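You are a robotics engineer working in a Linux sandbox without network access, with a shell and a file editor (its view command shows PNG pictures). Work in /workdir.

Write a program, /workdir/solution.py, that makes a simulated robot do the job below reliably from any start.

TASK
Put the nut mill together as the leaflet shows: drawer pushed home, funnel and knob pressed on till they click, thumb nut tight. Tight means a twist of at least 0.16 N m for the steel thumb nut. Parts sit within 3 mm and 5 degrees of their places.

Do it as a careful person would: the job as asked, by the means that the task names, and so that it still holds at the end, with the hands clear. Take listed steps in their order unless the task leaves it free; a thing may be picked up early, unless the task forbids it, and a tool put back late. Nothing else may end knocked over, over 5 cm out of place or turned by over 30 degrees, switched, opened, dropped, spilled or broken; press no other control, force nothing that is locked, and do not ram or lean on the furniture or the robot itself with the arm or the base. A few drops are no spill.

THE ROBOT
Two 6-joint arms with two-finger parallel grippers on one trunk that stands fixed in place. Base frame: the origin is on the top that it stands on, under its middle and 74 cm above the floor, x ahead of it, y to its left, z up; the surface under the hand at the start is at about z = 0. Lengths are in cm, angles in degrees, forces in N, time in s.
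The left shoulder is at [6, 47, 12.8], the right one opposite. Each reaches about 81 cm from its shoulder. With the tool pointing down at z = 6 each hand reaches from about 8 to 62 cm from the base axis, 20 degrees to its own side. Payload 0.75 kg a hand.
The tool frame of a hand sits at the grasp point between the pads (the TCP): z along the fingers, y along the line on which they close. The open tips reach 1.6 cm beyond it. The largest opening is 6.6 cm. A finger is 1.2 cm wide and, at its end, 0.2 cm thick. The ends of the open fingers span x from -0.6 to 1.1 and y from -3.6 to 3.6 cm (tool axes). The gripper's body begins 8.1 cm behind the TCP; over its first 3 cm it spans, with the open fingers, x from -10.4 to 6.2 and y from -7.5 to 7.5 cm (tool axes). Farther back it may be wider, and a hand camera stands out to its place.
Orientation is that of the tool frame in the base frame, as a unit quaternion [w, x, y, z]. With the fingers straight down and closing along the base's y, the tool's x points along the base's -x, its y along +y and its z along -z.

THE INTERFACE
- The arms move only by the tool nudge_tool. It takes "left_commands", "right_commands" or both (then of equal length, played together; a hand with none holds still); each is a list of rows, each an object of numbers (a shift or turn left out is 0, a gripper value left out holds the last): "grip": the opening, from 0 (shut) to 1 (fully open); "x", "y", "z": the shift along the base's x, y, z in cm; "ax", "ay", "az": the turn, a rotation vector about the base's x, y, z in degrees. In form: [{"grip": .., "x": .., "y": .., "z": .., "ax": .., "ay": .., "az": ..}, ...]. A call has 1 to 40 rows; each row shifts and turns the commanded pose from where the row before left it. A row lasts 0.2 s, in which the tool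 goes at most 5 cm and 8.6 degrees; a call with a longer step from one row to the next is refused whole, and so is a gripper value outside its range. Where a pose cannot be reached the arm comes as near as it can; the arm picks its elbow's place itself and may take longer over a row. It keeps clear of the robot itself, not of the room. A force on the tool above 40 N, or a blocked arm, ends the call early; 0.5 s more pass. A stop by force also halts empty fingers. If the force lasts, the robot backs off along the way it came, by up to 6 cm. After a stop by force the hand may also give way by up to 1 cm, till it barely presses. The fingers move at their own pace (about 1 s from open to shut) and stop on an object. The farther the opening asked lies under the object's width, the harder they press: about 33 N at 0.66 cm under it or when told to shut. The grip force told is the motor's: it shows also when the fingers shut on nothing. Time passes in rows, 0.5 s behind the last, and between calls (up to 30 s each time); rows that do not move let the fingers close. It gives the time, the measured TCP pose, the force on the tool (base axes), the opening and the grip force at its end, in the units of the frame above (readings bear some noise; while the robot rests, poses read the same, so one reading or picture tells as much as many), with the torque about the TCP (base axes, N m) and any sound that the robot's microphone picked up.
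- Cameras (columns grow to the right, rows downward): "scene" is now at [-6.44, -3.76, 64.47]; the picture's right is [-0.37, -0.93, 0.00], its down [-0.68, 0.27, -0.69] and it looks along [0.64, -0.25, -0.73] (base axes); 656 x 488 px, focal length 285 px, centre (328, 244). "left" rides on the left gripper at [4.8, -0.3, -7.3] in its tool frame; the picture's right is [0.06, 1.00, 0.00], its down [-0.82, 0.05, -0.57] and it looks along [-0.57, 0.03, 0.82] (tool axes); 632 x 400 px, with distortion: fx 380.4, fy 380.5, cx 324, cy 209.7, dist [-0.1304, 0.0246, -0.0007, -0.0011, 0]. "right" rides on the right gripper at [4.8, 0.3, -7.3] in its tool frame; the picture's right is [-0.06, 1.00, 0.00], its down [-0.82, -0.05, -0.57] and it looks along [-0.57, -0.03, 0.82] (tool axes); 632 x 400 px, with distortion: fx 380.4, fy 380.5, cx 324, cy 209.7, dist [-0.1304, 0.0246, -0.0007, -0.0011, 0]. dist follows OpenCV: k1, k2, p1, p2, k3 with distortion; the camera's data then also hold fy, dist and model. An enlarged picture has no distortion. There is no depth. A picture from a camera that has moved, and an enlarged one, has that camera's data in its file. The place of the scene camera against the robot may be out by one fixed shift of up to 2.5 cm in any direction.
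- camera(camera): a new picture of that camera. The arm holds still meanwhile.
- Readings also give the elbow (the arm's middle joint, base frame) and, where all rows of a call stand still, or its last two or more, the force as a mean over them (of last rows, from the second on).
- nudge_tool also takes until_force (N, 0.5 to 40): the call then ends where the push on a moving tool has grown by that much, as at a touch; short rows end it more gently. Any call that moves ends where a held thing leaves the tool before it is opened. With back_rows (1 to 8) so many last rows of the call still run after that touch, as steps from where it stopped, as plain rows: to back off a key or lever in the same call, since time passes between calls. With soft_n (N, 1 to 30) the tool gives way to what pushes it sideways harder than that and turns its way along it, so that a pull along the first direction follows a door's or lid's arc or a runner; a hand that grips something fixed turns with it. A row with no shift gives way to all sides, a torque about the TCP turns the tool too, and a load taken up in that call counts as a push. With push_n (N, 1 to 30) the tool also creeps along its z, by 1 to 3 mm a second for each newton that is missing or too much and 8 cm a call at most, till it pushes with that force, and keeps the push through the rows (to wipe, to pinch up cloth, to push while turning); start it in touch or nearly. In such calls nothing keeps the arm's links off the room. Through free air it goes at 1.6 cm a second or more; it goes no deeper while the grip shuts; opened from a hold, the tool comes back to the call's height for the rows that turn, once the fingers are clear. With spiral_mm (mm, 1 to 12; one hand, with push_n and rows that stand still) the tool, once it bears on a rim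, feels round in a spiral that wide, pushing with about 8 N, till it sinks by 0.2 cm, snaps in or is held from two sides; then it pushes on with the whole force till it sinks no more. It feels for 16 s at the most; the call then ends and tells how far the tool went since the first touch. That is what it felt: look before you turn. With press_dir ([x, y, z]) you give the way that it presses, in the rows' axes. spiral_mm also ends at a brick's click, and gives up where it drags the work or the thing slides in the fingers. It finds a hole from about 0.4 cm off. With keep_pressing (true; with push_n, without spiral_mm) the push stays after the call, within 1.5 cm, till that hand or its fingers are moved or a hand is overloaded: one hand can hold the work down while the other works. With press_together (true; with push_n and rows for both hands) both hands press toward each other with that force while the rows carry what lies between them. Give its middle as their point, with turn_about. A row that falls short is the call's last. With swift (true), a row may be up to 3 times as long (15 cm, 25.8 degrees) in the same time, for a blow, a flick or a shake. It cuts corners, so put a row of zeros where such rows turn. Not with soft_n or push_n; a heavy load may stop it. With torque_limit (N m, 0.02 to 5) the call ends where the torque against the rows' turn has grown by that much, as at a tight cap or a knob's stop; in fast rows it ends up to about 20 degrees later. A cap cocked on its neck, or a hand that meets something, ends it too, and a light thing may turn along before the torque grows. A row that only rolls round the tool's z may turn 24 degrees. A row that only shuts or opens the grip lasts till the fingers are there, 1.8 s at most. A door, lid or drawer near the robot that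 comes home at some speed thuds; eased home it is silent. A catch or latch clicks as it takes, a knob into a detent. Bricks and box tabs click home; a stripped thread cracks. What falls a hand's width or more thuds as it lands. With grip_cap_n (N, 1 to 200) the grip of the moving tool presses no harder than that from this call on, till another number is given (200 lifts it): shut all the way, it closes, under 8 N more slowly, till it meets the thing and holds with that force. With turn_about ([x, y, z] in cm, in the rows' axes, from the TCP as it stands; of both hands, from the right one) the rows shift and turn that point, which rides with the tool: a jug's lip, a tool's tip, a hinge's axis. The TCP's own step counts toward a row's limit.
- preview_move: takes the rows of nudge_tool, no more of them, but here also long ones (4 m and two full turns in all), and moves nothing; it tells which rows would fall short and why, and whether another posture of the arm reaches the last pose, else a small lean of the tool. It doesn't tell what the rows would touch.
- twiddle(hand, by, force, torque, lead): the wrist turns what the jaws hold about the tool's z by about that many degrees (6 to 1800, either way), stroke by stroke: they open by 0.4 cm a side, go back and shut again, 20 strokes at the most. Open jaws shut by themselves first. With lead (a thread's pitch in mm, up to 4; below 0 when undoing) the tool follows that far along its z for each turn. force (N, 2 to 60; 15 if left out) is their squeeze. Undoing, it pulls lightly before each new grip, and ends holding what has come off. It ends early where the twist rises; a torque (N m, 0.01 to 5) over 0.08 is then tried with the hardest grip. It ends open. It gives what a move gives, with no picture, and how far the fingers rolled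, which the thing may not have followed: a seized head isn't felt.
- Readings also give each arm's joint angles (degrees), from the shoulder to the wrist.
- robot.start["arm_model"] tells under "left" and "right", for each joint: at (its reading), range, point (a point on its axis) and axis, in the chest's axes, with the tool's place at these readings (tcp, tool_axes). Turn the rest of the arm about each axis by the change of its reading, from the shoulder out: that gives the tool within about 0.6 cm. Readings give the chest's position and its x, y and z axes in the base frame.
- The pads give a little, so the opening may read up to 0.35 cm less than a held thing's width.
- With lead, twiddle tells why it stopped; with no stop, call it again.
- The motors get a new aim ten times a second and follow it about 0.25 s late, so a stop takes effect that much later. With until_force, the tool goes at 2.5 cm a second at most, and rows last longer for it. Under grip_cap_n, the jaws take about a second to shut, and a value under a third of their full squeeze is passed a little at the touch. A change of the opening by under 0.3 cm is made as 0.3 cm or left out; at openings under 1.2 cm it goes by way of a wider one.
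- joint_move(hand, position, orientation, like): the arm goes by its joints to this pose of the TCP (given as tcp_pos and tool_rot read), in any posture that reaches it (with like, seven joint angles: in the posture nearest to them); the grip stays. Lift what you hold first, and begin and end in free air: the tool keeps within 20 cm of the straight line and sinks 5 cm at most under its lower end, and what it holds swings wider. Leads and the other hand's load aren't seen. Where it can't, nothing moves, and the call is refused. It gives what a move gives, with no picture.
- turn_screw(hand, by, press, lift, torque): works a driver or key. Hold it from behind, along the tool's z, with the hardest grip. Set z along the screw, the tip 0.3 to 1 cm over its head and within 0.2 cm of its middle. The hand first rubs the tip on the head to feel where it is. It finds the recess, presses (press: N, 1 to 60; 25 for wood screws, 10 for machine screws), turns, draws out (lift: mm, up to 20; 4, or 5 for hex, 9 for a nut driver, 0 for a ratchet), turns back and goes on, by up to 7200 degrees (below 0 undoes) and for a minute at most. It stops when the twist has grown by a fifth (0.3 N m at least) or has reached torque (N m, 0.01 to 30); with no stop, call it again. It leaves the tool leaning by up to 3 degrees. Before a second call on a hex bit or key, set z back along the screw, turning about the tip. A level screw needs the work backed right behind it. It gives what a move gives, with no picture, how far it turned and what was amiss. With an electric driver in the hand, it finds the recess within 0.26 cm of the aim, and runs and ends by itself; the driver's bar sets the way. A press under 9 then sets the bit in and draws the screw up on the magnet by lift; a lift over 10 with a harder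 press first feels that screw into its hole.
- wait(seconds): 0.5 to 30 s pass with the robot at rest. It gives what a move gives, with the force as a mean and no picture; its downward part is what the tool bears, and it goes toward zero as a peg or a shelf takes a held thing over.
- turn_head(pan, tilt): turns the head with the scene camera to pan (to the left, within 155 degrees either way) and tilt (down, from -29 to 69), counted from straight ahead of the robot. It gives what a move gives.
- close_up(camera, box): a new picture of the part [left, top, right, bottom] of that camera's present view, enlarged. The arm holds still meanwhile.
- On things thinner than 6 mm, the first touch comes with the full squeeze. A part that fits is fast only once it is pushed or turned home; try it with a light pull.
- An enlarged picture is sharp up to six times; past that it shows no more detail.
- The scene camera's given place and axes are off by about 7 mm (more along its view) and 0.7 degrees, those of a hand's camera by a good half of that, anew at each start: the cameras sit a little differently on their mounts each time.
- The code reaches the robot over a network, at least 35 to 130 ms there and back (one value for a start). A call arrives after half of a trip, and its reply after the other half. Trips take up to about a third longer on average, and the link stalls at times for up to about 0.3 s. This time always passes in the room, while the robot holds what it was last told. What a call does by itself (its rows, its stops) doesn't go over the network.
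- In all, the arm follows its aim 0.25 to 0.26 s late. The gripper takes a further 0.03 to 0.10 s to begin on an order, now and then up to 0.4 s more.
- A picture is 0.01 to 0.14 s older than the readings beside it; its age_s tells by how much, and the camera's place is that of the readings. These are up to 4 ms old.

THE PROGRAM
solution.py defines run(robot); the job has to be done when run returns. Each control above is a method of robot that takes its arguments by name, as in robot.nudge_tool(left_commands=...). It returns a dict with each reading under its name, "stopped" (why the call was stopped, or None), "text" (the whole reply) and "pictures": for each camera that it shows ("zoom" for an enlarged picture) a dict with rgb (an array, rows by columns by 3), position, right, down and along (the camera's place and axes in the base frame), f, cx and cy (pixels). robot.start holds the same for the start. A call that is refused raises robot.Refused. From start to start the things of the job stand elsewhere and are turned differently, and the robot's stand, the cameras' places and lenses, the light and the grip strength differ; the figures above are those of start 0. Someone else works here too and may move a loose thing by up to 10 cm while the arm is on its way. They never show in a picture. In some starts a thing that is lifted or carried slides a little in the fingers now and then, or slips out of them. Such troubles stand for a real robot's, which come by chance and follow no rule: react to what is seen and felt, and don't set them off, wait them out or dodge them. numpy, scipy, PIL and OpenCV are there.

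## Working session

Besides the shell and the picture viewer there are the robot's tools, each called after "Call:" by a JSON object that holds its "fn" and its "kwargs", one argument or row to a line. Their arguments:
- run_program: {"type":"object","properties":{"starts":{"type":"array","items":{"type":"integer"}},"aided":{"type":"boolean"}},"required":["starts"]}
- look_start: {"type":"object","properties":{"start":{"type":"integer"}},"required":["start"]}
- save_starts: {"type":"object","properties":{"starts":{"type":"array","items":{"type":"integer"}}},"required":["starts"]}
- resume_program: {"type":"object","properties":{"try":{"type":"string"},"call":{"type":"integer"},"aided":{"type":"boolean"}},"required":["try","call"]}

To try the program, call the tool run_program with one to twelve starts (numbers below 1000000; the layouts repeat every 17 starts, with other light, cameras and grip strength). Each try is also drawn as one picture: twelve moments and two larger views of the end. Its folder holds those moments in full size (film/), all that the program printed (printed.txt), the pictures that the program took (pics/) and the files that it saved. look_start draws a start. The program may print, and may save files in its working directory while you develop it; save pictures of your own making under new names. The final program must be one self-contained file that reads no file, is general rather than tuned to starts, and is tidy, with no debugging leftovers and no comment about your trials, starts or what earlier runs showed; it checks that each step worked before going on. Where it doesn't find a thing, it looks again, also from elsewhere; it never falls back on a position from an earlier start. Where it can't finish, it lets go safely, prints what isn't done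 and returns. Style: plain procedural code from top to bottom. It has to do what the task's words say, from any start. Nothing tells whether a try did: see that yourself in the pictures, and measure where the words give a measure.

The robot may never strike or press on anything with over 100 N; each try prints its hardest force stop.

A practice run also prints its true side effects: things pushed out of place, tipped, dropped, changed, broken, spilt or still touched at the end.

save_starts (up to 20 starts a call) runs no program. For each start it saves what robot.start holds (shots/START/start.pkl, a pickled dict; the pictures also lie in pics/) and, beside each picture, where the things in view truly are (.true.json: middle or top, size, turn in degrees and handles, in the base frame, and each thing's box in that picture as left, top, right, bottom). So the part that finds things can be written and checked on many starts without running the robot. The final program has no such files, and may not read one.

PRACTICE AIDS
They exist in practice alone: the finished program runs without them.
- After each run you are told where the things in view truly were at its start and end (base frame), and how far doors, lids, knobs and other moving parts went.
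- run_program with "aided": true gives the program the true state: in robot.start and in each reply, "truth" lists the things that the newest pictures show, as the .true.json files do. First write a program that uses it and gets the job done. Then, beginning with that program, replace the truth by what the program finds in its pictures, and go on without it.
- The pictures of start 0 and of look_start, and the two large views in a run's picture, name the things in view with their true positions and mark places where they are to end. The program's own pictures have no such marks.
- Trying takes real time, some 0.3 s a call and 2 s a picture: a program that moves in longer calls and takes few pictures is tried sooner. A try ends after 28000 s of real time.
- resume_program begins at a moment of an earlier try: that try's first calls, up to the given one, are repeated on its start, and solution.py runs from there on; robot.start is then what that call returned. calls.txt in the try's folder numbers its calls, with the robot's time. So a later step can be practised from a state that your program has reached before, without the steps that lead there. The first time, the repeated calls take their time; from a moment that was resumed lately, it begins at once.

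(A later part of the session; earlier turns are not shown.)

```bash
cd /workdir; cat src/h_hold.py
```

```text
# ---------------------------------------------------------------- choosing a hold

HOVER = 6.0
DOWN = np.array([0, 0, -1.0])


def turned_seats(job, name):
    """The poses in which a part is in its place."""
    seat = job.mill @ SEATS[name]
    if name == 'crank' and 'cone' in job.fitted:
        seat = seat @ turn(z=wrap(heading(job.place['cone']) - heading(seat), 90))
    if name == 'knob' and 'crank' in job.fitted:
        seat = job.place['crank'] @ PIN
    return [seat @ turn(z=yaw) for yaw in range(0, 360, PERIOD[name] or 20)]


def nearest_seat(job, name, pose):
    return min(turned_seats(job, name), key=lambda seat: abs(wrap(heading(seat) - heading(pose))))


def short_of_seat(job, name, pose=None):
    """How far out along its way in a part sits on the mill; None if it is elsewhere."""
    pose = job.place[name] if pose is None else pose
    x, y, z = moved(inverse(turned_seats(job, name)[0]), pose[:3, 3])
    if name == 'drawer':
        return -x if -10 < x < 1 and np.hypot(y, z) < 0.8 else None
    return z if np.hypot(x, y) < 0.7 and -1 < z < ENTRY[name] + 0.1 else None


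def way_in(name, seat):
    """The poses through which a part is led, from above to where it is let go."""
    if name == 'drawer':
        return [seat @ shift(-13, 0, 3), seat @ shift(-11.6, 0, 0.1), seat @ shift(-5.5, 0, 0.1)]
    heights = ENTRY[name] + (3.5 if name == 'knob' else 2.0), ENTRY[name], 2.7 if name == 'bush' else 0.0
    return [seat @ shift(z=height) for height in heights]


def strain(arm, poses, width, points, least):
    """How awkward these poses of the tool are; infinite if one is barred."""
    hulls, worst = hand_hulls(width, arm.job.margin), 0.0
    for pose in poses:
        angles = angles_for(arm, pose)
        room = clearance(arm, angles, hulls, points, low=True)
        if room < least:
            return np.inf
        spare = np.minimum(angles - JOINT_LOW, JOINT_HIGH - angles)
        worst = max(worst, 2 * np.exp(-spare / 8).sum() + abs(angles[5]) / 150 + 3 * max(0.0, 1 - room))
    return worst


def pick_strain(arm, pose, grasp, points, least=0.3):
    """How awkward it is to take a part so."""
    at = pose @ grasp.pose
    cost = strain(arm, [at, at @ shift(z=-2.5), shift(z=4) @ at], grasp.opening, points, least)
    if np.isinf(cost):
        return cost
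    return cost + strain(arm, [at @ shift(z=-HOVER)], FULL_OPENING, points, 2.5 * least) / 2


def hold_cost(arm, pose, grasp, points):
    """All that speaks against a hold; if one like it has failed, that counts, and two such bar it."""
    failures = sum(pose_gap(pose @ grasp.pose, failed) < 3.5 for failed in arm.failed)
    return grasp.cost + 2 * failures + pick_strain(arm, pose, grasp, points) if failures < 2 else np.inf


def best_seat(arm, name, grip, width, least=0.0):
    """The least strain of fitting a part that sits so in the hand, and the seat for that."""
    points = obstacles(arm.job, without=name)
    return min(((strain(arm, [pose @ inverse(grip) for pose in way_in(name, seat)], width, points, least), seat)
                for seat in turned_seats(arm.job, name)), key=lambda item: item[0])


def fitting_grasp(job, name, pose):
    """The best hold in which the right hand can take a part from this pose and fit it, or None."""
    arm, best, least = job.right, None, np.inf
    points = np.vstack([obstacles(job, without=name), moved(pose, POINTS[name])])
    options = [(hold_cost(arm, pose, grasp, points), grasp) for grasp in grasps(name, True)]
    for cost, grasp in sorted(options, key=lambda item: item[0]):
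        if cost >= least or (best is not None and not PERIOD[name] and name != 'funnel'):
            break
        cost += best_seat(arm, name, inverse(grasp.pose), grasp.width)[0]
        if cost < least:
            best, least = grasp, cost
    return best


def free_spots(job, name, attitude):
    """Poses on bare table for a part that leans so, in a list for each spot; the handy and roomy spots first."""
    front = -15 if name == 'drawer' or 'drawer' in job.fitted else -28
    lane = moved(job.mill, table_grid((front, -8), (8, 9), 2.0).reshape(-1, 3))
    others = np.vstack([obstacles(job, without=name), job.specks, lane,
                        *(middle_of(other, pose) for other, pose in job.place.items() if other != name)])
    others = np.unique(np.round(others[:, :2] * 2), axis=0) / 2
    rest, yaws, spots = resting(name, attitude), range(0, 360, 30), []
    half = moved(rest, POINTS[name]).max(0)[:2]
    for x, y in itertools.product(range(6, 46, 3), range(-48, 15, 3)):
        near = others[np.linalg.norm(others - (x, y), axis=1) < np.hypot(*half) + 5] - (x, y)
        rooms = [np.linalg.norm((np.abs(near @ turn(z=yaw)[:2, :2]) - half).clip(0), axis=1).min(initial=5)
                 for yaw in yaws]
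        enough = max(2.0, np.median(rooms) - 1.5)
        poses = [standing(x, y, yaw) @ rest for yaw, room in zip(yaws, rooms) if room > enough]
        if poses:
            spots.append((np.hypot(x - 15, y + 8) / 12 - np.median(rooms), poses))
    return [poses for _, poses in sorted(spots, key=lambda spot: spot[0])]


def set_down_attitudes(name, pose):
    """The attitudes in which a part that was taken from this pose may be put down, the best first."""
    if not is_tipped(pose):
        return [UPRIGHT]
    if name == 'crank' and is_upside_down(pose):
        return [ON_END, TIPPED[name][2]]
    if name in ('drawer', 'crank'):
        return [leaning(np.sign(pose[2, 1]) * SELF_RIGHTING[name])]
    return [leaning(SELF_RIGHTING[name]), TIPPED[name][0]] + [FALLS_ON_ITS_SIDE, UPSIDE_DOWN] * is_upside_down(pose)


def rolled_to(name, spot, hold):
    """A spot at which a round part leans, with the part rolled so that the hand in this hold is on its upper side."""
    if name in ('drawer', 'crank') or not 1 < lean(spot) < 179:
        return spot
    down, along = -spot[2, :2], hold[:2, 2]
    return spot @ turn(z=np.degrees(np.arctan2(*down[::-1]) - np.arctan2(*along[::-1])))


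def is_handy(job, name, pose):
    """Whether the right hand can fit a part from this pose or, if it has tipped over, can swing it up."""
    if not is_tipped(pose):
        return fitting_grasp(job, name, pose) is not None
    points, steepest = obstacles(job, without=name), 0.83 if is_upside_down(pose) else -0.6
    return any(pick_strain(job.right, pose, grasp, points) < 3
               for grasp in carrying_grasps(name, pose) if grasp.pose[2, 2] < steepest)


def plan_relay(job, name):
    """An arm, a hold and a free spot by which a part can be brought to where it is handy; or None."""
    pose, others = job.place[name], obstacles(job, without=name)
    points = np.vstack([others, moved(pose, POINTS[name])])
    options = [(hold_cost(arm, pose, grasp, points) + (arm is job.left), arm, grasp)
               for arm in (job.right, job.left) if arm.sightings for grasp in carrying_grasps(name, pose)]
    options = sorted((option for option in options if np.isfinite(option[0])), key=lambda option: option[0])
    for attitude in set_down_attitudes(name, pose):
        spots = free_spots(job, name, attitude)[:40]
        for _, arm, grasp in options[:12] + options[12::4]:
            for poses in spots:
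                choices = [rolled_to(name, spot, grasp.pose) for spot in poses]
                costs = [pick_strain(arm, spot, grasp, others) for spot in choices]
                for index in np.argsort(costs)[:3]:
                    if costs[index] < 4 and is_handy(job, name, settled(name, choices[index])):
                        return arm, grasp, choices[index]
    return None


# ---------------------------------------------------------------- taking and putting down

def look_closely(arm, name):
    """Refine a part's pose with the hand's camera."""
    job, pose = arm.job, arm.job.place[name]
    view = hand_view(arm, padded(moved(pose, POINTS[name]), 1.8))
    view.blockers += things_in_sight(job, without=name)
    fit = fit_near(view, name, pose, 1.5, sink=0.25)
    if (job.upset or fit.support < 0.7) and short_of_seat(job, name) is None:
        spot = *middle_of(name, pose)[:2], underside(name, pose)
        other = fit_any_way(job, view, name, spot, 1.5 + np.ptp(POINTS[name]) / 2)
        fit = other if other.merit > 1.1 * fit.merit else fit
    if fit.support < 0.5:
        job.mirages[name].append(job.place.pop(name)[:2, 3])
        raise Trouble(f'the {name} is not where it was')
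    job.place[name] = spun(view, name, fit).pose


def fit_in_hand(view, name, grip):
    """The best fit of a held part; one that has slid in the fingers has to show clearly better."""
    shape, pads, expected = SHAPES[name], view.tool @ PADS, view.tool @ grip
    spin = 4.0 if name in ('ring', 'cone') else 0.5
    roll = 0.4 if name in ('drawer', 'crank') else 1.0
    fit = best_fit((fit_shape([view], shape, expected, [0.3, 0.04, 0.15, roll, 3.0, spin], reaches, pads)
                    for reaches in ((6, 4, 3), (12, 8, 5, 3), (24, 16, 10, 6, 4, 3))), by='score')
    if fit.support > 0.85 and fit.score > 0.5:
        return fit
    slides = [shift(z=-0.3), shift(z=0.4), shift(z=0.9), shift(0.4), shift(-0.4), turn(x=5 * roll), turn(x=-5 * roll),
              *(turn(y=sign * pitch) for pitch in (7, 18, 32, 48, 64) for sign in (-1, 1))]
    if name == 'cone':  # it may slide a long way, down to its square head
        slides += [shift(z=down) @ turn(z=yaw) for down in (1.4, 1.9, 2.4, 2.9) for yaw in (0, -30, 30)]
    slack = [0.5, 0.1, 0.5, 4 * roll ** 2, 8, spin + 1.5]
    slid = best_fit((fit_shape([view], shape, pads @ slide @ inverse(pads) @ expected, slack,
                               (20, 14, 10, 6, 4, 3), pads) for slide in slides), by='score')
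    clearer = slid.score > (1.0 if slid.support > fit.support + 0.1 else 1.12) * fit.score
    return slid if clearer and slid.merit > fit.merit else fit


def measure_grip(arm):
    """Measure how the part sits between the fingers."""
    name = arm.held
    view = hand_view(arm, padded(moved(tool(arm) @ arm.grip, POINTS[name]), 1.0))
    view.blockers += things_in_sight(arm.job)
    fit = fit_in_hand(view, name, arm.grip)
    if opening(arm) < 0.5 * arm.grasp.width - 0.3 or (name == 'funnel' and fit.support < 0.4):
        arm.held = None
        raise Trouble(f'the {name} is not in the hand')
    if fit.support > 0.45:
        arm.grip = inverse(view.tool) @ spun(view, name, fit).pose
    return fit


def squared_up(grip, grasp, name):
    """A part's pose in the hand once the closing fingers have centred and aligned it."""
    x, _, z, _, pitch, spin = numbers(inverse(PADS) @ grip @ grasp.pose @ PADS)
    return PADS @ motion([x, 0, z, 0, pitch, spin * (name in ('ring', 'cone'))]) @ inverse(grasp.closed @ PADS)


def close_on(arm, name, grasp):
    """Go to a part, look at it and close the fingers on it in this hold."""
    job = arm.job
    stand_back(other_arm(arm))
    planned, arm.fitting = job.place[name] @ grasp.pose, False
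    travel(arm, planned @ shift(z=-HOVER))
    if opening(arm) < FULL_OPENING - 0.3:
        set_opening(arm, FULL_OPENING)
    arm.failed.append(planned)
    look_closely(arm, name)
    pose = shift(z=max(0.0, -underside(name, job.place[name]))) @ job.place[name]
    if pose_gap(planned, pose @ grasp.pose) > 2.5 or np.isinf(pick_strain(arm, pose, grasp, obstacles(job), 0.05)):
        raise Surprise(f'the {name} needs another hold')
    goal = arm.failed[-1] = job.place[name] @ grasp.pose
    set_opening(arm, grasp.opening)
    glide(arm, goal @ shift(z=-grasp.approach))
    settle(arm, goal @ shift(z=0.3 - grasp.approach), aside=0.15, height=0.3, tries=4)
    if not advance(arm, goal @ shift(z=-0.2), goal[:3, 2], 0.8):
        raise Trouble(f'the fingers met something on their way to the {name}')
    settle(arm, goal, aside=0.1, height=0.15)
    set_opening(arm, 0.0, grip_cap_n=200)
    arm.held, arm.grasp, arm.taken_from = name, grasp, job.place.pop(name)
    job.mirages[name].clear()
    arm.grip = squared_up(inverse(tool(arm)) @ arm.taken_from, grasp, name)


def take(arm, name, grasp):
    """Take a part in this hold and lift it clear."""
    lift = 7.0 if short_of_seat(arm.job, name) is None else max(7.0, ENTRY[name] + 1.5)
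    close_on(arm, name, grasp)
    glide(arm, shift(z=lift) @ tool(arm))
    measure_grip(arm)
    arm.failed.pop()


def carrying(arm, pose):
    """The tool's pose that has the held part at this pose."""
    return pose @ inverse(arm.grip)


def let_go(arm, distance):
    """Open the fingers and draw them off the part."""
    name, pose = arm.held, tool(arm) @ arm.grip
    arm.job.place[name], arm.held = pose, None
    set_opening(arm, min(opening(arm) + 1.2, FULL_OPENING))
    back_off(arm, distance)


def back_off(arm, distance):
    glide(arm, tool(arm) @ shift(z=-distance), step=1.0)


def set_down_pose(arm, poses):
    """The least strain of putting the held part down in one of these poses, the tool's pose for that, and the spot.

    Where the part has slid in the fingers the hand makes up for that as far as it can, and the table does the rest.
    """
    points, options = obstacles(arm.job), []
    for share, each in itertools.product((0, 0.5, 1), poses):
        hold = inverse(between(arm.grip, inverse(arm.grasp.closed), share))
        spot = rolled_to(arm.held, each, hold)
        goal = shift(z=-max(0.0, underside(arm.held, spot @ hold @ arm.grip))) @ spot @ hold
        way = [shift(z=0.3) @ goal, shift(z=4) @ goal, goal @ shift(z=-5)]
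        options.append((share + strain(arm, way, opening(arm) + 1.2, points, 0.2), goal, spot))
    return min(options, key=lambda option: option[0])


def put_down(arm, wanted=None):
    """Put what the hand holds down on the wanted spot or, failing that, on the next handy one."""
    job, name = arm.job, arm.held
    if wanted is None:
        measure_grip(arm)
    spots = (poses for each in set_down_attitudes(name, arm.taken_from) for poses in free_spots(job, name, each))
    for poses in itertools.chain([] if wanted is None else [[wanted]], spots):
        cost, goal, spot = set_down_pose(arm, poses)
        if cost < 5:
            travel(arm, shift(z=4 - underside(name, goal @ arm.grip)) @ goal)
            measure_grip(arm)
            cost, goal, spot = set_down_pose(arm, [spot])
        if cost < 5:
            if advance(arm, shift(z=1.0) @ goal, DOWN, 1.0):
                advance(arm, goal, DOWN, 0.3)
            if underside(name, tool(arm) @ arm.grip) < 0.75:
                let_go(arm, arm.grasp.approach + 2)
                job.place[name] = settled(name, job.place[name])
                return
            glide(arm, shift(z=5) @ tool(arm))
            job.specks = np.vstack([job.specks, moved(spot, POINTS[name])])
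    raise Trouble(f'there is no free spot for the {name}')


def relay(job, name):
    """Bring a part to a free spot within easy reach of the right hand, with less margin where room is scarce."""
    try:
        for job.margin in MARGINS:
            plan = plan_relay(job, name)
            if plan is not None:
                arm, grasp, spot = plan
                take(arm, name, grasp)
                put_down(arm, spot)
                return True
        return False
    finally:
        job.margin = MARGINS[0]
```

```bash
cd /workdir; cat src/i_fit.py
```

```text
# ---------------------------------------------------------------- fitting the parts

NUT_TWIST, NUT_TWIST_LEAST = 0.36, 0.27
THREAD_PITCH = 0.125
PECKS = [[(0, 0, 0), (0, 0, 0)]] + [[(*moved(turn(z=angle), (radius, 0, 0))[:2], yaw)
                                     for angle, yaw in zip(range(first, 360, 90), (twist, -twist) * 2)]
                                    for radius, first, twist in ((0.09, 0, 1.5), (0.16, 45, 3), (0.24, 0, 0))]
SEAT_PLAY = {'drawer': [0.4, 0.15, 0.03, 0, 0, 1], 'ring': [0.08, 0.08, 0.3, 2, 2, 5],
             'cone': [0.05, 0.05, 0.3, 0.5, 0.5, 10], 'crank': [0.08, 0.08, 0.2, 1.5, 1.5, 10],
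             'knob': [0.4, 0.4, 0.3, 2, 2, 0]}


def look_at_mill(job, name, least):
    """With the hands out of the way, see how far short of its place a part sits; None if it is not on the mill."""
    stand_back(job.right)
    stand_back(job.left)
    view = mill_view(job)
    if not follow_mill(job, view, 7.0):
        raise Trouble('the mill is not where it was')
    if name == 'knob':
        view.blockers = things_in_sight(job, without='crank')
        refit_crank(job, view, job.place['crank'], [0.05, 0.05, 0.03, 0.5, 0.7, 10])
    view.blockers = things_in_sight(job, without=name)
    seat = nearest_seat(job, name, job.place.get(name, job.mill))
    if name == 'drawer':
        guesses = [seat @ shift(-out) for out in np.arange(0, 9.5, 0.5)]
    else:
        yaws = {'ring': (0, -30, 30, 60, 90, 120), 'cone': (0, -20, 20, 45), 'crank': (0, -8, 8)}.get(name, (0,))
        guesses = [seat @ shift(z=height) @ turn(z=yaw) @ (DROOP if name == 'crank' else np.eye(4))
                   for height in np.arange(0, ENTRY[name], 0.4) for yaw in yaws]
    play = SEAT_PLAY.get(name, [0.08, 0.08, 0.3, 2, 2, 0])
    fits = []
    for guess in guesses:
        fits.append(fit_shape([view], SHAPES[name], guess, play, (7, 4, 3)))
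        if fits[-1].support > 0.85:
            break
    fit = best_fit(fits)
    if fit.support < least:
        return None
    job.place[name] = fit.pose
    return short_of_seat(job, name)


def refit_crank(job, view, about, slack):
    """Measure the crank anew, as it turns freely and hangs a little; False if too little of it shows."""
    crank = job.place['crank']
    fit = best_fit(fit_shape([view], SHAPES['crank'], crank, slack, (12, 8, 5, 3), about, crank @ turn(z=yaw))
                   for yaw in np.array([0, -0.6, 0.6, -1.2, 1.2]) * slack[5])
    found = fit.support > 0.5 and fit.count > 60
    if found:
        job.place['crank'] = fit.pose
    return found


def aim_at_seat(arm):
    """Bring the held part over its way in, look at both it and the mill, and choose the seat."""
    job, name = arm.job, arm.held
    cost, seat = best_seat(arm, name, arm.grip, opening(arm), least=-0.5)
    if np.isinf(cost):
        put_down(arm)
        raise Trouble(f'the {name} cannot be fitted as it sits in the hand')
    travel(arm, carrying(arm, way_in(name, seat)[0]))
    measure_grip(arm)
    view = hand_view(arm)
    view.blockers.append((SHAPES[name], view.tool @ arm.grip))
    if name == 'knob':
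        view.blockers += things_in_sight(job, without='crank')
        if not refit_crank(job, view, seat, [0.4, 0.4, 0.06, 0.5, 0.5, 3]):
            put_down(arm)
            raise Trouble('the crank does not show under the knob')
        return nearest_seat(job, name, seat)
    if name == 'drawer':
        mill = job.mill
        found = follow_mill(job, mill_view(job), 3.0)
        move_mill(job, job.mill if pose_gap(mill, job.mill) > 0.15 else mill)
    else:
        found = follow_mill(job, view, seat[2, 3] + GATE[name])
    if not found:
        raise Trouble('the mill is not where it was')
    return nearest_seat(job, name, seat)


def height_over(arm, seat):
    return (inverse(seat) @ tool(arm) @ arm.grip)[2, 3]


def peck(arm, line):
    """Try to lead the held part into its fit along the axis of this pose."""
    name, way = arm.held, -line[:3, 2]
    gate = GATE[name]
    if not advance(arm, carrying(arm, line @ shift(z=gate + 0.35)), way, 0.25):
        return False
    settle(arm, carrying(arm, line @ shift(z=gate + 0.3)), arm.grip[:3, 3], aside=0.07)
    advance(arm, carrying(arm, line @ shift(z=gate - 0.55)), way, 0.2, loose=0.04)
    if height_over(arm, line) > gate - 0.27:
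        return False
    for yaw in (0, 3, -3, 6, -6) if name in ('ring', 'crank') else (0,):
        advance(arm, carrying(arm, way_in(name, line)[-1] @ turn(z=yaw)), way, 0.6 if gate > 1.5 else 0.25, loose=0.12,
                ease=0.0 if name == 'nut' else 0.6)
        if height_over(arm, line) < ENTERED[name] or arm.job.clicks:
            return True
    return False


def lead_on(arm):
    """Lead the held part down over the shaft, collar or pin, feeling about where it meets a rim."""
    name = arm.held
    for pecks in PECKS:
        seat = aim_at_seat(arm)
        glide(arm, carrying(arm, seat @ shift(z=ENTRY[name] + 1.3)))
        advance(arm, carrying(arm, seat @ shift(z=GATE[name] + 1.2)), -seat[:3, 2], 1.0)
        for x, y, yaw in pecks:
            if peck(arm, seat @ standing(x, y, yaw * bool(PERIOD[name]))):
                return
            glide(arm, shift(z=max(0.8, GATE[name] + 0.8 - height_over(arm, seat))) @ tool(arm), 0.5)
        glide(arm, shift(z=ENTRY[name] + 2 - height_over(arm, seat)) @ tool(arm), 1.0)
    put_down(arm)
    raise Trouble(f'the {name} does not go on')


def lead_drawer_in(arm):
    """Put the drawer's back end into the mill and slide it half way in."""
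    for asides in ((0, 0.15, -0.15), (0, 0.3, -0.3)):
        seat = aim_at_seat(arm)
        way, (_, level, inside) = seat[:3, 0], way_in('drawer', seat)
        glide(arm, carrying(arm, level @ shift(-0.6, 0, 0.3)))
        back_end = moved(arm.grip, (10, 0, 1))
        for aside in asides:
            settle(arm, carrying(arm, level @ shift(0.9, aside, 0)), back_end, aside=0.07, height=0.15)
            if advance(arm, carrying(arm, level @ shift(2.6, aside, 0)), way, 0.4):
                advance(arm, carrying(arm, inside), way, 0.6, loose=0.05)
                return
            glide(arm, carrying(arm, level), step=0.4)
        glide(arm, carrying(arm, level @ shift(-1.4, 0, 2)))
    put_down(arm)
    raise Trouble('the drawer does not go into the mill')


def put_on(arm):
    """Put the held part on the mill and take the hand off it."""
    job, name = arm.job, arm.held
    job.clicks = 0
    if name == 'drawer':
        lead_drawer_in(arm)
        return let_go(arm, 4.5)
    lead_on(arm)
    if name == 'nut':
        roll_wrist(arm, 150, 10, torque_limit=0.15)
    let_go(arm, max(4.0, SHAFT_TOP + 2 - moved(tool(arm), (0, 0, TIP))[2]))


def push_pose(job, point, direction, width, yaws, tilts):
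    """The best pose of the right hand that has its fingertips at a point and leans toward a direction."""
    arm, points = job.right, obstacles(job, without='drawer')
    poses = [shift(*point) @ turn(z=direction + yaw) @ turn(y=180 - tilt * np.cos(np.radians(yaw)))
             @ shift(-PAD_MIDDLE, 0, -TIP) for yaw in yaws for tilt in tilts]
    return min(poses, key=lambda pose: strain(arm, [pose @ shift(z=-1), pose @ shift(z=-HOVER)], width, points, -0.3))


def push_drawer(arm, out):
    """Ease the drawer home with the fingertips on either side of its knob."""
    job, seat = arm.job, arm.job.mill @ SEATS['drawer']
    way = seat[:3, 0]
    home = push_pose(job, moved(seat, (-1.3, 0, 2.2)), heading(seat), 4.8, (0, 180), (35,))
    travel(arm, shift(z=4) @ shift(*-(out + 1.5) * way) @ home)
    set_opening(arm, 4.8)
    glide(arm, shift(*-(out + 1.5) * way) @ home)
    settle(arm, shift(*-(out + 0.8) * way) @ home, aside=0.15)
    advance(arm, shift(*-0.8 * way) @ home, way, 0.6, loose=0.1)
    advance(arm, shift(*0.7 * way) @ home, way, 0.2, loose=0.35)
    job.place['drawer'] = seat
    glide(arm, shift(*-2.5 * way) @ tool(arm))
    back_off(arm, 5)


def press_on(arm, name, stride):
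    """Press the funnel by its inner shoulder, or the knob by its top, harder by `stride` till it clicks."""
    job = arm.job
    height, width, above = (3.35, 5.3, 11) if name == 'funnel' else (3.1, 0.6, 4)
    pose = push_pose(job, moved(turned_seats(job, name)[0], (0, 0, height)), 0, width, range(0, 360, 15), (0,))
    travel(arm, shift(z=above) @ pose)
    set_opening(arm, width)
    glide(arm, shift(z=2) @ pose)
    settle(arm, shift(z=1.4) @ pose, aside=0.1, height=0.2, tries=5)
    advance(arm, shift(z=-1) @ pose, DOWN, 0.3, loose=0.1, ease=0.0)
    for _ in range(int(4 / stride)):
        deeper = shift(z=tool(arm)[2, 3] - pose[2, 3] - stride) @ pose
        if job.clicks or not glide(arm, deeper, may_stop=True):
            break
    glide(arm, shift(z=above + 2) @ pose)


def roll_wrist(arm, angle, step, **options):
    """Turn only the last joint, to this angle; False if the twist rose on the way."""
    start = angles_now(arm)
    rolls = np.linspace(start[5], angle, 2 + int(abs(angle - start[5]) / step))[1:]
    return play_rows(arm, [np.r_[start[:5], roll] for roll in rolls], may_stop=True, **options)


def over_nut(arm, yaw, height):
    return standing(*arm.job.mill[:2, 3], yaw, height + 0.3 + TIP) @ turn(x=180)


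def regrip_nut(arm, height, roll, squeeze):
    """Open, wind the wrist back and take the nut anew, with the tool's axis on the shaft."""
    set_opening(arm, 4.0)
    roll_wrist(arm, roll, 22)
    settle(arm, over_nut(arm, heading(tool(arm)), height), aside=0.09, tries=6)
    set_opening(arm, 0.0, grip_cap_n=squeeze)
    if not 2.5 < opening(arm) < 3.3:
        raise Trouble('the nut is not between the fingers')


def twist_till_tight(arm):
    """Turn on in small steps; True once the twist has reached its mark, False if the nut just runs."""
    twist = most = 0.0
    for _ in range(20):
        roll_wrist(arm, angles_now(arm)[5] + 1.5, 2)
        last, twist = twist, arm.job.reply[arm.hand + '_moment'][2]
        most = max(most, min(last, twist))
        if most >= NUT_TWIST:
            break
    return most >= NUT_TWIST_LEAST


def tighten_nut(arm):
    """Run the nut down in long light strokes, then tighten it with the full grip."""
    job, lowest = arm.job, SEATS['nut'][2, 3]
    height = max(lowest, job.place['nut'][2, 3])
    yaw = min(range(0, 360, 20), key=lambda each: abs(angles_for(arm, over_nut(arm, each, height))[5] + 120))
    travel(arm, over_nut(arm, yaw, height + 4))
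    set_opening(arm, FULL_OPENING)
    if not follow_mill(job, hand_view(arm), height):
        raise Trouble('the mill is not where it was')
    advance(arm, over_nut(arm, yaw, height + 0.2), DOWN, 1.0)
    for _ in range(12):
        regrip_nut(arm, height, -150, 15)
        if height > lowest + 0.6:
            glide(arm, shift(z=-0.4) @ tool(arm))
        running = roll_wrist(arm, 150, 10, torque_limit=0.1)
        height = max(lowest, height - THREAD_PITCH * (angles_now(arm)[5] + 150) / 360)
        if not running:
            regrip_nut(arm, height, -30, 200)
            if twist_till_tight(arm):
                set_opening(arm, 4.2)
                return back_off(arm, 4)
    raise Trouble('the nut does not come tight')


def point_crank(job):
    """Turn the crank by its knob to point as the leaflet shows."""
    arm, knob = job.right, job.place['knob']
    miss = wrap(heading(job.mill @ SEATS['crank']) - heading(job.place['crank']))
    if abs(miss) > 1.3:
        points = obstacles(job)
        close_on(arm, 'knob', min(grasps('knob', True), key=lambda grasp: pick_strain(arm, knob, grasp, points)))
        start = tool(arm)
        for yaw in np.linspace(0, miss, 2 + int(abs(miss) / 6))[1:]:
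            swing = job.mill @ turn(z=yaw) @ inverse(job.mill)
            glide(arm, swing @ start, step=0.4)
        settle(arm, swing @ start, aside=0.1, tries=5)
        job.place['crank'] = swing @ job.place['crank']
        let_go(arm, 4.0)
```

```bash
cd /workdir; cat src/d_parts.py; cat dev/e22.py dev/e23.py; cat dev/mk.sh dev/res.sh
```

```text
# ---------------------------------------------------------------- the mill and its parts
# The mill's frame lies on the table under the shaft, with x toward the mill's back.

SHAFT_TOP = 18.5
SHAFT = [lathe([(0, 7.47), (0.4, 7.47), (0.4, 18.28), (0.29, SHAFT_TOP), (0, SHAFT_TOP)], step=0.06)]
COLLAR = [lathe([(3.295, 7.47), (3.295, 9.43), (2.91, 9.43), (2.91, 7.47)], step=0.1, slot=0.7, crease=0.3)]
MILL = [block((-14.8, 6.98), (-7.5, 7.5), (0, 1.36), rounding=0.27),
        block((-5.81, 5.81), (-6.01, 6.01), (6.02, 7.47), rounding=0.18,
              pocket=((-2, 2), (-2, 2), (6.3, 7.47)), inner=0),
        block((-5.45, 5.49), (4.64, 5.59), (1.36, 6.02), rounding=0.1),
        block((-5.45, 5.49), (-5.59, -4.64), (1.36, 6.02), rounding=0.1),
        block((4.7, 5.49), (-4.64, 4.64), (1.36, 6.02), outline=0)] + COLLAR + SHAFT
MILL_POINTS = surface_points(MILL)
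FOOT_FACE = [block((-14.4, 6.6), (-7.1, 7.1), (1.3, 1.36))]
LEDGES = np.array([[(-10.2, 0, 1.36), (4.8, 7.5, 0)], [(0, 0, 7.47), (5.8, 6.0, 0)]])  # middle and half size

SHAPES = {
    'drawer': [block((-0.73, 0), (-5.4, 5.4), (0, 4.5), step=0.15, rounding=0.15, crease=0.3),
               block((0, 10.11), (-4.48, 4.48), (0, 4.32), step=0.15, rounding=0.1, crease=0.3,
                     pocket=((0.575, 9.6), (-3.97, 3.97), (0.5, 4.32))),
               lathe([(0, 0.73), (0.52, 0.73), (0.52, 1.85), (0.97, 1.85), (0.97, 2.74), (0.87, 2.84), (0, 2.84)],
                     step=0.08, place=shift(z=2.5) @ turn(y=-90))],
    'bush': [lathe([(0.457, 0), (0.755, 0), (0.805, 0.05), (0.805, 0.95), (0.755, 1), (0.457, 1)], step=0.04)],
    'ring': [lathe([(1.89, 0), (2.82, 0), (2.82, 3), (2.44, 3)], step=0.08),
             block((2.7, 3.26), (-0.42, 0.42), (0.38, 2.01), step=0.08, crease=1),
             block((-3.26, -2.7), (-0.42, 0.42), (0.38, 2.01), step=0.08, crease=1)],
    'cone': [lathe([(0, 0), (1.73, 0), (1.11, 2.83), (1.11, 7.24), (0, 7.24)], step=0.08, sides=0.5),
             block((-0.69, 0.69), (-0.69, 0.69), (7.24, 8.66), step=0.06, rounding=0.06, crease=0.5),
             circle(0.47, 8.66), circle(0.47, 0)],
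    'funnel': [lathe([(3.5, 0), (3.82, 0), (3.82, 3.4), (5.82, 6.43), (5.55, 6.43), (3.45, 3.35),
                      (2.37, 3.35), (2.37, 3.1), (3.5, 3.1)], step=0.12)],
    'crank': [block((-1.48, 1.48), (-1.48, 1.48), (0, 1.39), step=0.08, rounding=0.06, crease=0.5,
                    pocket=((-0.77, 0.77), (-0.77, 0.77), (0, 1.39))),
              block((1.48, 9.6), (-0.88, 0.88), (0.2, 0.99), step=0.1, rounding=0.08, crease=0.3),
              lathe([(0, 0.99), (0.38, 0.99), (0.38, 2.09), (0.28, 2.24), (0, 2.24)], step=0.05, place=shift(8.53))],
    'washer': [lathe([(0.453, 0), (1.25, 0), (1.3, 0.05), (1.3, 0.75), (1.25, 0.8), (0.453, 0.8)], step=0.04)],
    'nut': [lathe([(0.433, 0), (0.88, 0), (0.88, 0.5), (1.475, 0.5), (1.475, 1.6), (0.433, 1.6)], step=0.04)],
    'knob': [lathe([(0, 0), (0.88, 0), (0.88, 0.85), (1.25, 1.5), (1.35, 2.13), (1.25, 2.73), (0.85, 3.1), (0, 3.1)],
                   step=0.05, crease=0)]}
POINTS = {name: surface_points(shape) for name, shape in SHAPES.items()}

# Per part, in the leaflet's order: its place on the mill and the turn after which it looks the same
# (0 if it is round). Then three heights above its place: where it clears the shaft or pin, where
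# it enters its close fit, and below which it is surely in that fit.
PIN = shift(8.53, 0, 0.99)
DROOP = shift(1.1) @ turn(y=4) @ shift(-1.1)
SEATS = {'drawer': shift(-5.53, 0, 1.36), 'bush': shift(z=6.7), 'ring': standing(0, 0, 90, 7.47),
         'cone': shift(z=7.7), 'funnel': shift(z=7.47), 'crank': standing(0, 0, -90, 14.94),
         'washer': shift(z=16.36), 'nut': shift(z=17.2), 'knob': standing(0, 0, -90, 14.94) @ DROOP @ PIN}
PERIOD = {'drawer': 360, 'bush': 0, 'ring': 180, 'cone': 90, 'funnel': 0, 'crank': 360,
          'washer': 0, 'nut': 0, 'knob': 0}
ENTRY = {name: SHAFT_TOP - seat[2, 3] for name, seat in SEATS.items()} | {'drawer': 0.0, 'knob': 1.25}
GATE = ENTRY | {'ring': 1.96, 'funnel': 1.96, 'crank': 1.42}
ENTERED = {'bush': 10.5, 'ring': 0.6, 'cone': 1.0, 'funnel': 0.9, 'crank': 0.6, 'washer': 1.3, 'nut': 1.05, 'knob': 0.3}

# The attitudes in which a part lies still once it has tipped over, and a roll from which it falls back on its base.
UPRIGHT, UPSIDE_DOWN = leaning(0), leaning(180)
TIPPED = {'drawer': [leaning(90, 5.2), leaning(-90, 5.2)], 'bush': [leaning(90)],
          'ring': [leaning(90) @ turn(z=45), UPSIDE_DOWN], 'cone': [leaning(95) @ turn(z=45)],
          'funnel': [leaning(72.7)], 'crank': [leaning(90, 4.2), leaning(-90, 4.2), leaning(180, -4.9)],
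          'washer': [leaning(90)], 'nut': [leaning(90), UPSIDE_DOWN], 'knob': [leaning(76), leaning(126), UPSIDE_DOWN]}
SELF_RIGHTING = {'drawer': 45, 'bush': 25, 'ring': 15, 'cone': 0, 'funnel': 0, 'crank': 50,
                 'washer': 30, 'nut': 20, 'knob': 6}
FALLS_ON_ITS_SIDE, ON_END = leaning(100), leaning(0, 73)


def is_tipped(pose):
    return lean(pose) > 55


def is_upside_down(pose):
    return bool(lean(pose) > 135)


def period(name, pose):
    """The turn about the vertical after which a part in this pose looks the same (0 if it is round)."""
    return PERIOD[name] if abs(pose[2, 2]) > 0.75 else 360


def underside(name, pose):
    return min(moved(pose @ solid.place, solid.rows[:, :3])[:, 2].min() for solid in SHAPES[name])


def on_floor(name, pose, floor=0.0):
    return shift(z=floor - underside(name, pose)) @ pose


def middle_of(name, pose):
    return moved(pose, POINTS[name].mean(0))


def resting(name, attitude):
    """The pose of a part that leans so on the table, with its middle over the origin."""
    cloud = moved(attitude, POINTS[name])
    return shift(*-(cloud.min(0) + cloud.max(0))[:2] / 2) @ on_floor(name, attitude)


def settled(name, pose):
    """The pose in which a part comes to rest on the table when it is let go like this."""
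    on_end = name == 'crank' and abs(pose[2, 0]) > 0.5
    leans = [lean(each) for each in TIPPED[name]] if is_tipped(pose) and not on_end else [0]
    fall = min(leans, key=lambda each: abs(each - lean(pose))) - lean(pose)
    cloud, axis = moved(pose, POINTS[name]), unit(np.cross((0, 0, 1), pose[:3, 2]))
    return on_floor(name, turn_about(cloud[cloud[:, 2].argmin()], *fall * axis) @ pose)


# ---------------------------------------------------------------- the gripper and its grasps

FULL_OPENING = 6.6
TIP = 1.45
PAD_MIDDLE = 0.28
PADS = shift(PAD_MIDDLE, 0, TIP - 0.5)
MARGINS = (0.6, 0.15, -0.3)


def finger_edges(width):
    """The straight outlines that the fingers show to their own camera."""
    lines = [((0.59, 0, 1.37), (-0.06, 0, 1.37), 12), ((-0.16, 0.005, 1.24), (-2.06, 0.537, -3.95), 60),
             ((0.9, 0.205, 1.27), (1.45, 1.484, -1.55), 50)]
    return [wire((np.linspace(a, b, count) + [0, width / 2, 0]) * [1, side, 1])
            for a, b, count in lines for side in (-1, 1)]


def finger_screens(width):
    """What the fingers hide from their own camera."""
    near, outer, far = (0.78, -0.03, 1.48), (0.98, 0.2, 1.48), (-0.3, -0.03, 1.48)
    notch, bump, root = (2.2, 0.42, -4.35), (2.8, 0.48, -4.95), (2.6, 0.5, -6.8)
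    heel, flank, beside = (-3.0, 0.7, -6.8), (2.1, 2.9, -4.35), (2.8, 5, -4.95)
    corners = [(near, far, heel), (near, heel, notch), (notch, heel, root), (notch, root, bump),
               (near, outer, flank), (near, flank, notch), (bump, beside, root), (beside, (2.6, 5, -6.8), root)]
    return [screen(*(np.add(each, [0, width / 2, 0]) * [1, side, 1])) for each in corners for side in (-1, 1)]


def hand_hulls(width, margin):
    """Tapered boxes that enclose the hand, its body with a margin: x0, x1, y0, y1, z at the back and at the front."""
    half = width / 2
    body = [[(-3.2, 3.2, -7.6, 7.6, -13), (-3.2, 3.2, -7.6, 7.6, -8.1)],
            [(-10.5, -3, -2, 2, -14.5), (-10.5, -3, -2, 2, -8.1)],
            [(2, 9.4, -2.6, 2.6, -15), (2, 7.2, -2.2, 2.2, -6.2)],
            [(-3.9, 3.9, -3.9, 3.9, -24), (-3.9, 3.9, -3.9, 3.9, -12)]]
    hulls = list(body + margin * np.array([-1, 1, -1, 1, 0]))
    for (back, front) in [((-1.8, 1.6, 0.45, 2.3, -3.2), (-0.25, 0.9, 0, 0.2, 1.55)),
                          ((-2.8, 3.0, 0.6, 4.1, -8.1), (-1.8, 2.6, 0.45, 2.4, -3.2))]:
        hulls.append([(x0, x1, half + y0, half + y1, z) for x0, x1, y0, y1, z in (back, front)])
        hulls.append([(x0, x1, -half - y1, -half - y0, z) for x0, x1, y0, y1, z in (back, front)])
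    return np.array(hulls, float)


def pinch(point, width, depth, yaw, tilt=0.0, roll=0.0, cant=0.0, spare=1.6, pad=PAD_MIDDLE, cost=0.0, approach=2.0):
    """A grasp: the tool's pose in the part's frame, with the tips `depth` past the point.

    The fingers come on canted against the faces that they take, and these square up as they close.
    """
    pose, closed = (turn(z=yaw) @ shift(*point) @ turn(x=angle) @ turn(y=180 + tilt) @ shift(-pad, 0, depth - TIP)
                    for angle in (roll + cant, roll))
    return SimpleNamespace(pose=pose, closed=closed, width=width, opening=min(width + spare, FULL_OPENING),
                           cost=cost + abs(tilt) / 15 + abs(cant) / 5, approach=approach + depth - 0.5)


def flipped(grasp):
    """The same hold with the hand turned half way round."""
    half_turn = shift(PAD_MIDDLE) @ turn(z=180) @ shift(-PAD_MIDDLE)
    return SimpleNamespace(**{**vars(grasp), 'pose': grasp.pose @ half_turn, 'closed': grasp.closed @ half_turn})


# Where the round parts are taken across: the height, their width there and how far the tips go past it.
WAISTS = {'bush': (0.6, 1.61, 0.35), 'ring': (2.5, 5.64, 0.35), 'cone': (6.0, 2.22, 0.8), 'washer': (0.55, 2.6, 0.33),
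          'nut': (1.0, 2.94, 0.7), 'knob': (2.13, 2.7, 0.6)}


def grasps(name, fitting):
    """The holds in which a part can be fitted, or the wider choice for just carrying it."""
    round_about = range(0, 360, 15)
    tilts = (0,) if fitting else (0, -15, 15, -30, 30, -45, 45)
    if name == 'drawer':
        holds = [pinch((side, -0.08, 3.4), 1.3, 1.0, -90, tilt) for side in (-2.3, 2.3) for tilt in tilts]
        if not fitting:
            holds += [pinch((5, side, 3.4), 0.5, 1.0, 0, tilt, cost=1) for side in (-4.22, 4.22) for tilt in tilts]
            holds += [pinch((0, 9.85, 3.4), 0.5, 1.0, -90, tilt, cost=2) for tilt in tilts]
        return holds + [flipped(hold) for hold in holds]
    if name == 'funnel':
        holds = [pinch((0, 5.15, 5.62), 0.25, 0.9, yaw, tilt, roll=-34) for yaw in round_about for tilt in tilts]
        return holds + [flipped(hold) for hold in holds]
    if name == 'crank':
        holds = [pinch((0, 0, 0.8), 2.96, 0.55 - abs(tilt) / 150, 0, tilt) for tilt in tilts]
        if not fitting:
            holds += [pinch((along, 0, 0.65), 1.76, 0.4 - abs(tilt) / 150 - abs(cant) / 75, 0, tilt, cant=cant,
                            spare=1.1, cost=abs(along - 3.4) / 3)
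                      for along in (3.4, 6.2) for tilt in tilts[:5] for cant in (0, -8, 8, -16, 16)]
        return holds + [flipped(hold) for hold in holds]
    height, width, depth = WAISTS[name]
    if name == 'cone':
        return [pinch((0, 0, height), width, depth, yaw, tilt, approach=4.0)
                for yaw in round_about for tilt in {*tilts, -15, 15}]
    pad = 0.0 if fitting and name == 'nut' else PAD_MIDDLE
    return [pinch((0, 0, height), width, depth - abs(tilt) / 150, yaw, tilt, pad=pad)
            for yaw in round_about for tilt in tilts]


def carrying_grasps(name, pose):
    """The holds for moving a part; one that has tipped over is taken so that it can be swung up."""
    if not is_tipped(pose) or name == 'funnel':
        return grasps(name, False)
    if name in WAISTS:
        return tipped_round_grasps(name, pose)
    cants = range(-24, 25, 8) if name == 'crank' else (0,)
    if is_upside_down(pose):
        holds = [pinch((0, 0, 0.7), 2.96, 0.2, 0, -145)]
        holds += [pinch((4, 0, 0.6), 1.76, 0.5, 0, tilt, cant=cant, spare=1.1)
                  for tilt in (-150, -165, 180, 165, 150) for cant in cants]
    else:
        up = np.sign(pose[2, 1])
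        edge, height, width, depth = (0, 0.6, 0.8, 0.1) if name == 'crank' else (4.2 * up, 2.16, 4.32, 0.8)
        holds = [pinch((along, edge, height), width, depth, 0, tilt, -90 * up, cant, cost=along - 3.4)
                 for along in (3.4, 4.8) for tilt in (0, -15, 15) for cant in cants]
    return holds + [flipped(hold) for hold in holds]


def tipped_round_grasps(name, pose):
    """The holds by a round part's sides, best aslant; one that lies along something is taken by its ends."""
    (height, width, depth), length = WAISTS[name], POINTS[name][:, 2].max()
    if is_upside_down(pose):
        height, best = height - (1.0 if name == 'ring' else 0.4), lean(pose) - 40
    else:
        height, best = height * (0.8 if name in ('ring', 'cone') else 1.0), lean(pose) - 33
    holds = [pinch((0, 0, height), width, depth, yaw, tilt, cost=abs(abs(tilt) - best) / 8 - abs(tilt) / 15)
             for yaw in range(0, 360, 15) for tilt in range(-175, 180, 10)]
    holds = [hold for hold in holds if abs((pose @ hold.pose)[2, 1]) < 0.14]
    if length < FULL_OPENING:
        ends = [pinch((0, min(0, 1.2 - width / 2), length / 2), length, 0.35, yaw, roll=90, cost=6)
                for yaw in range(0, 360, 15)]
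        holds += ends + [flipped(hold) for hold in ends]
    return [hold for hold in holds if (pose @ hold.pose)[2, 2] < -0.6]

_DONE=['drawer','ring','bush','cone','funnel']
_DONE=[n for n in SEATS if n in _DONE]
def get_ready(job):
    global MILL
    for arm in (job.left, job.right):
        rise(arm)
    job.place={}; job.upset=True
    old=MILL; MILL=MILL+placed(SHAPES['funnel'],SEATS['funnel'])
    find_mill(job)
    job.place={n:job.mill@SEATS[n] for n in _DONE}
    survey(job,parts=False)
    calibrate_arm(job.right,9)
    job.place={n:job.mill@SEATS[n] for n in _DONE}
    stand_back(job.right); align_scene_camera(job)
    calibrate_arm(job.left,6)
    MILL=old
    job.place={n:job.mill@SEATS[n] for n in _DONE}; job.fitted=list(_DONE)
    look_at_mill(job,'cone',0.2)
    survey(job)
    search(job,list(SEATS))
_i22=install
def install(job,name):
    if name not in _DONE: _i22(job,name)
_ma22=make_arm
def make_arm(job,hand):
    r=job.robot.camera(camera=hand); job.robot.start.setdefault('pictures',{})[hand]=r['pictures'][hand]
    return _ma22(job,hand)

class Enough(BaseException): pass
def _stop(job,name):
    if name in ('washer',) or _time.time()-DBG.t0>1000: raise Enough()
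wrap_fn('install',None,_stop)
def _nos(job,names):
    if any(n not in job.place for n in names): raise Enough()
wrap_fn('search',None,_nos)
#!/bin/bash
cd /workdir; cat src/*.py > solution.py; for f in "$@"; do cat dev/$f.py >> solution.py; done; python3 -m py_compile solution.py && wc -l solution.py
#!/bin/bash
# usage: res.sh RUN/job_tag_N ...  -> appends the saved jobs to solution.py
echo "RESUME='$(for a in "$@"; do cat /workdir/runs/$a.txt; echo -n ' '; done)'" >> /workdir/solution.py
```

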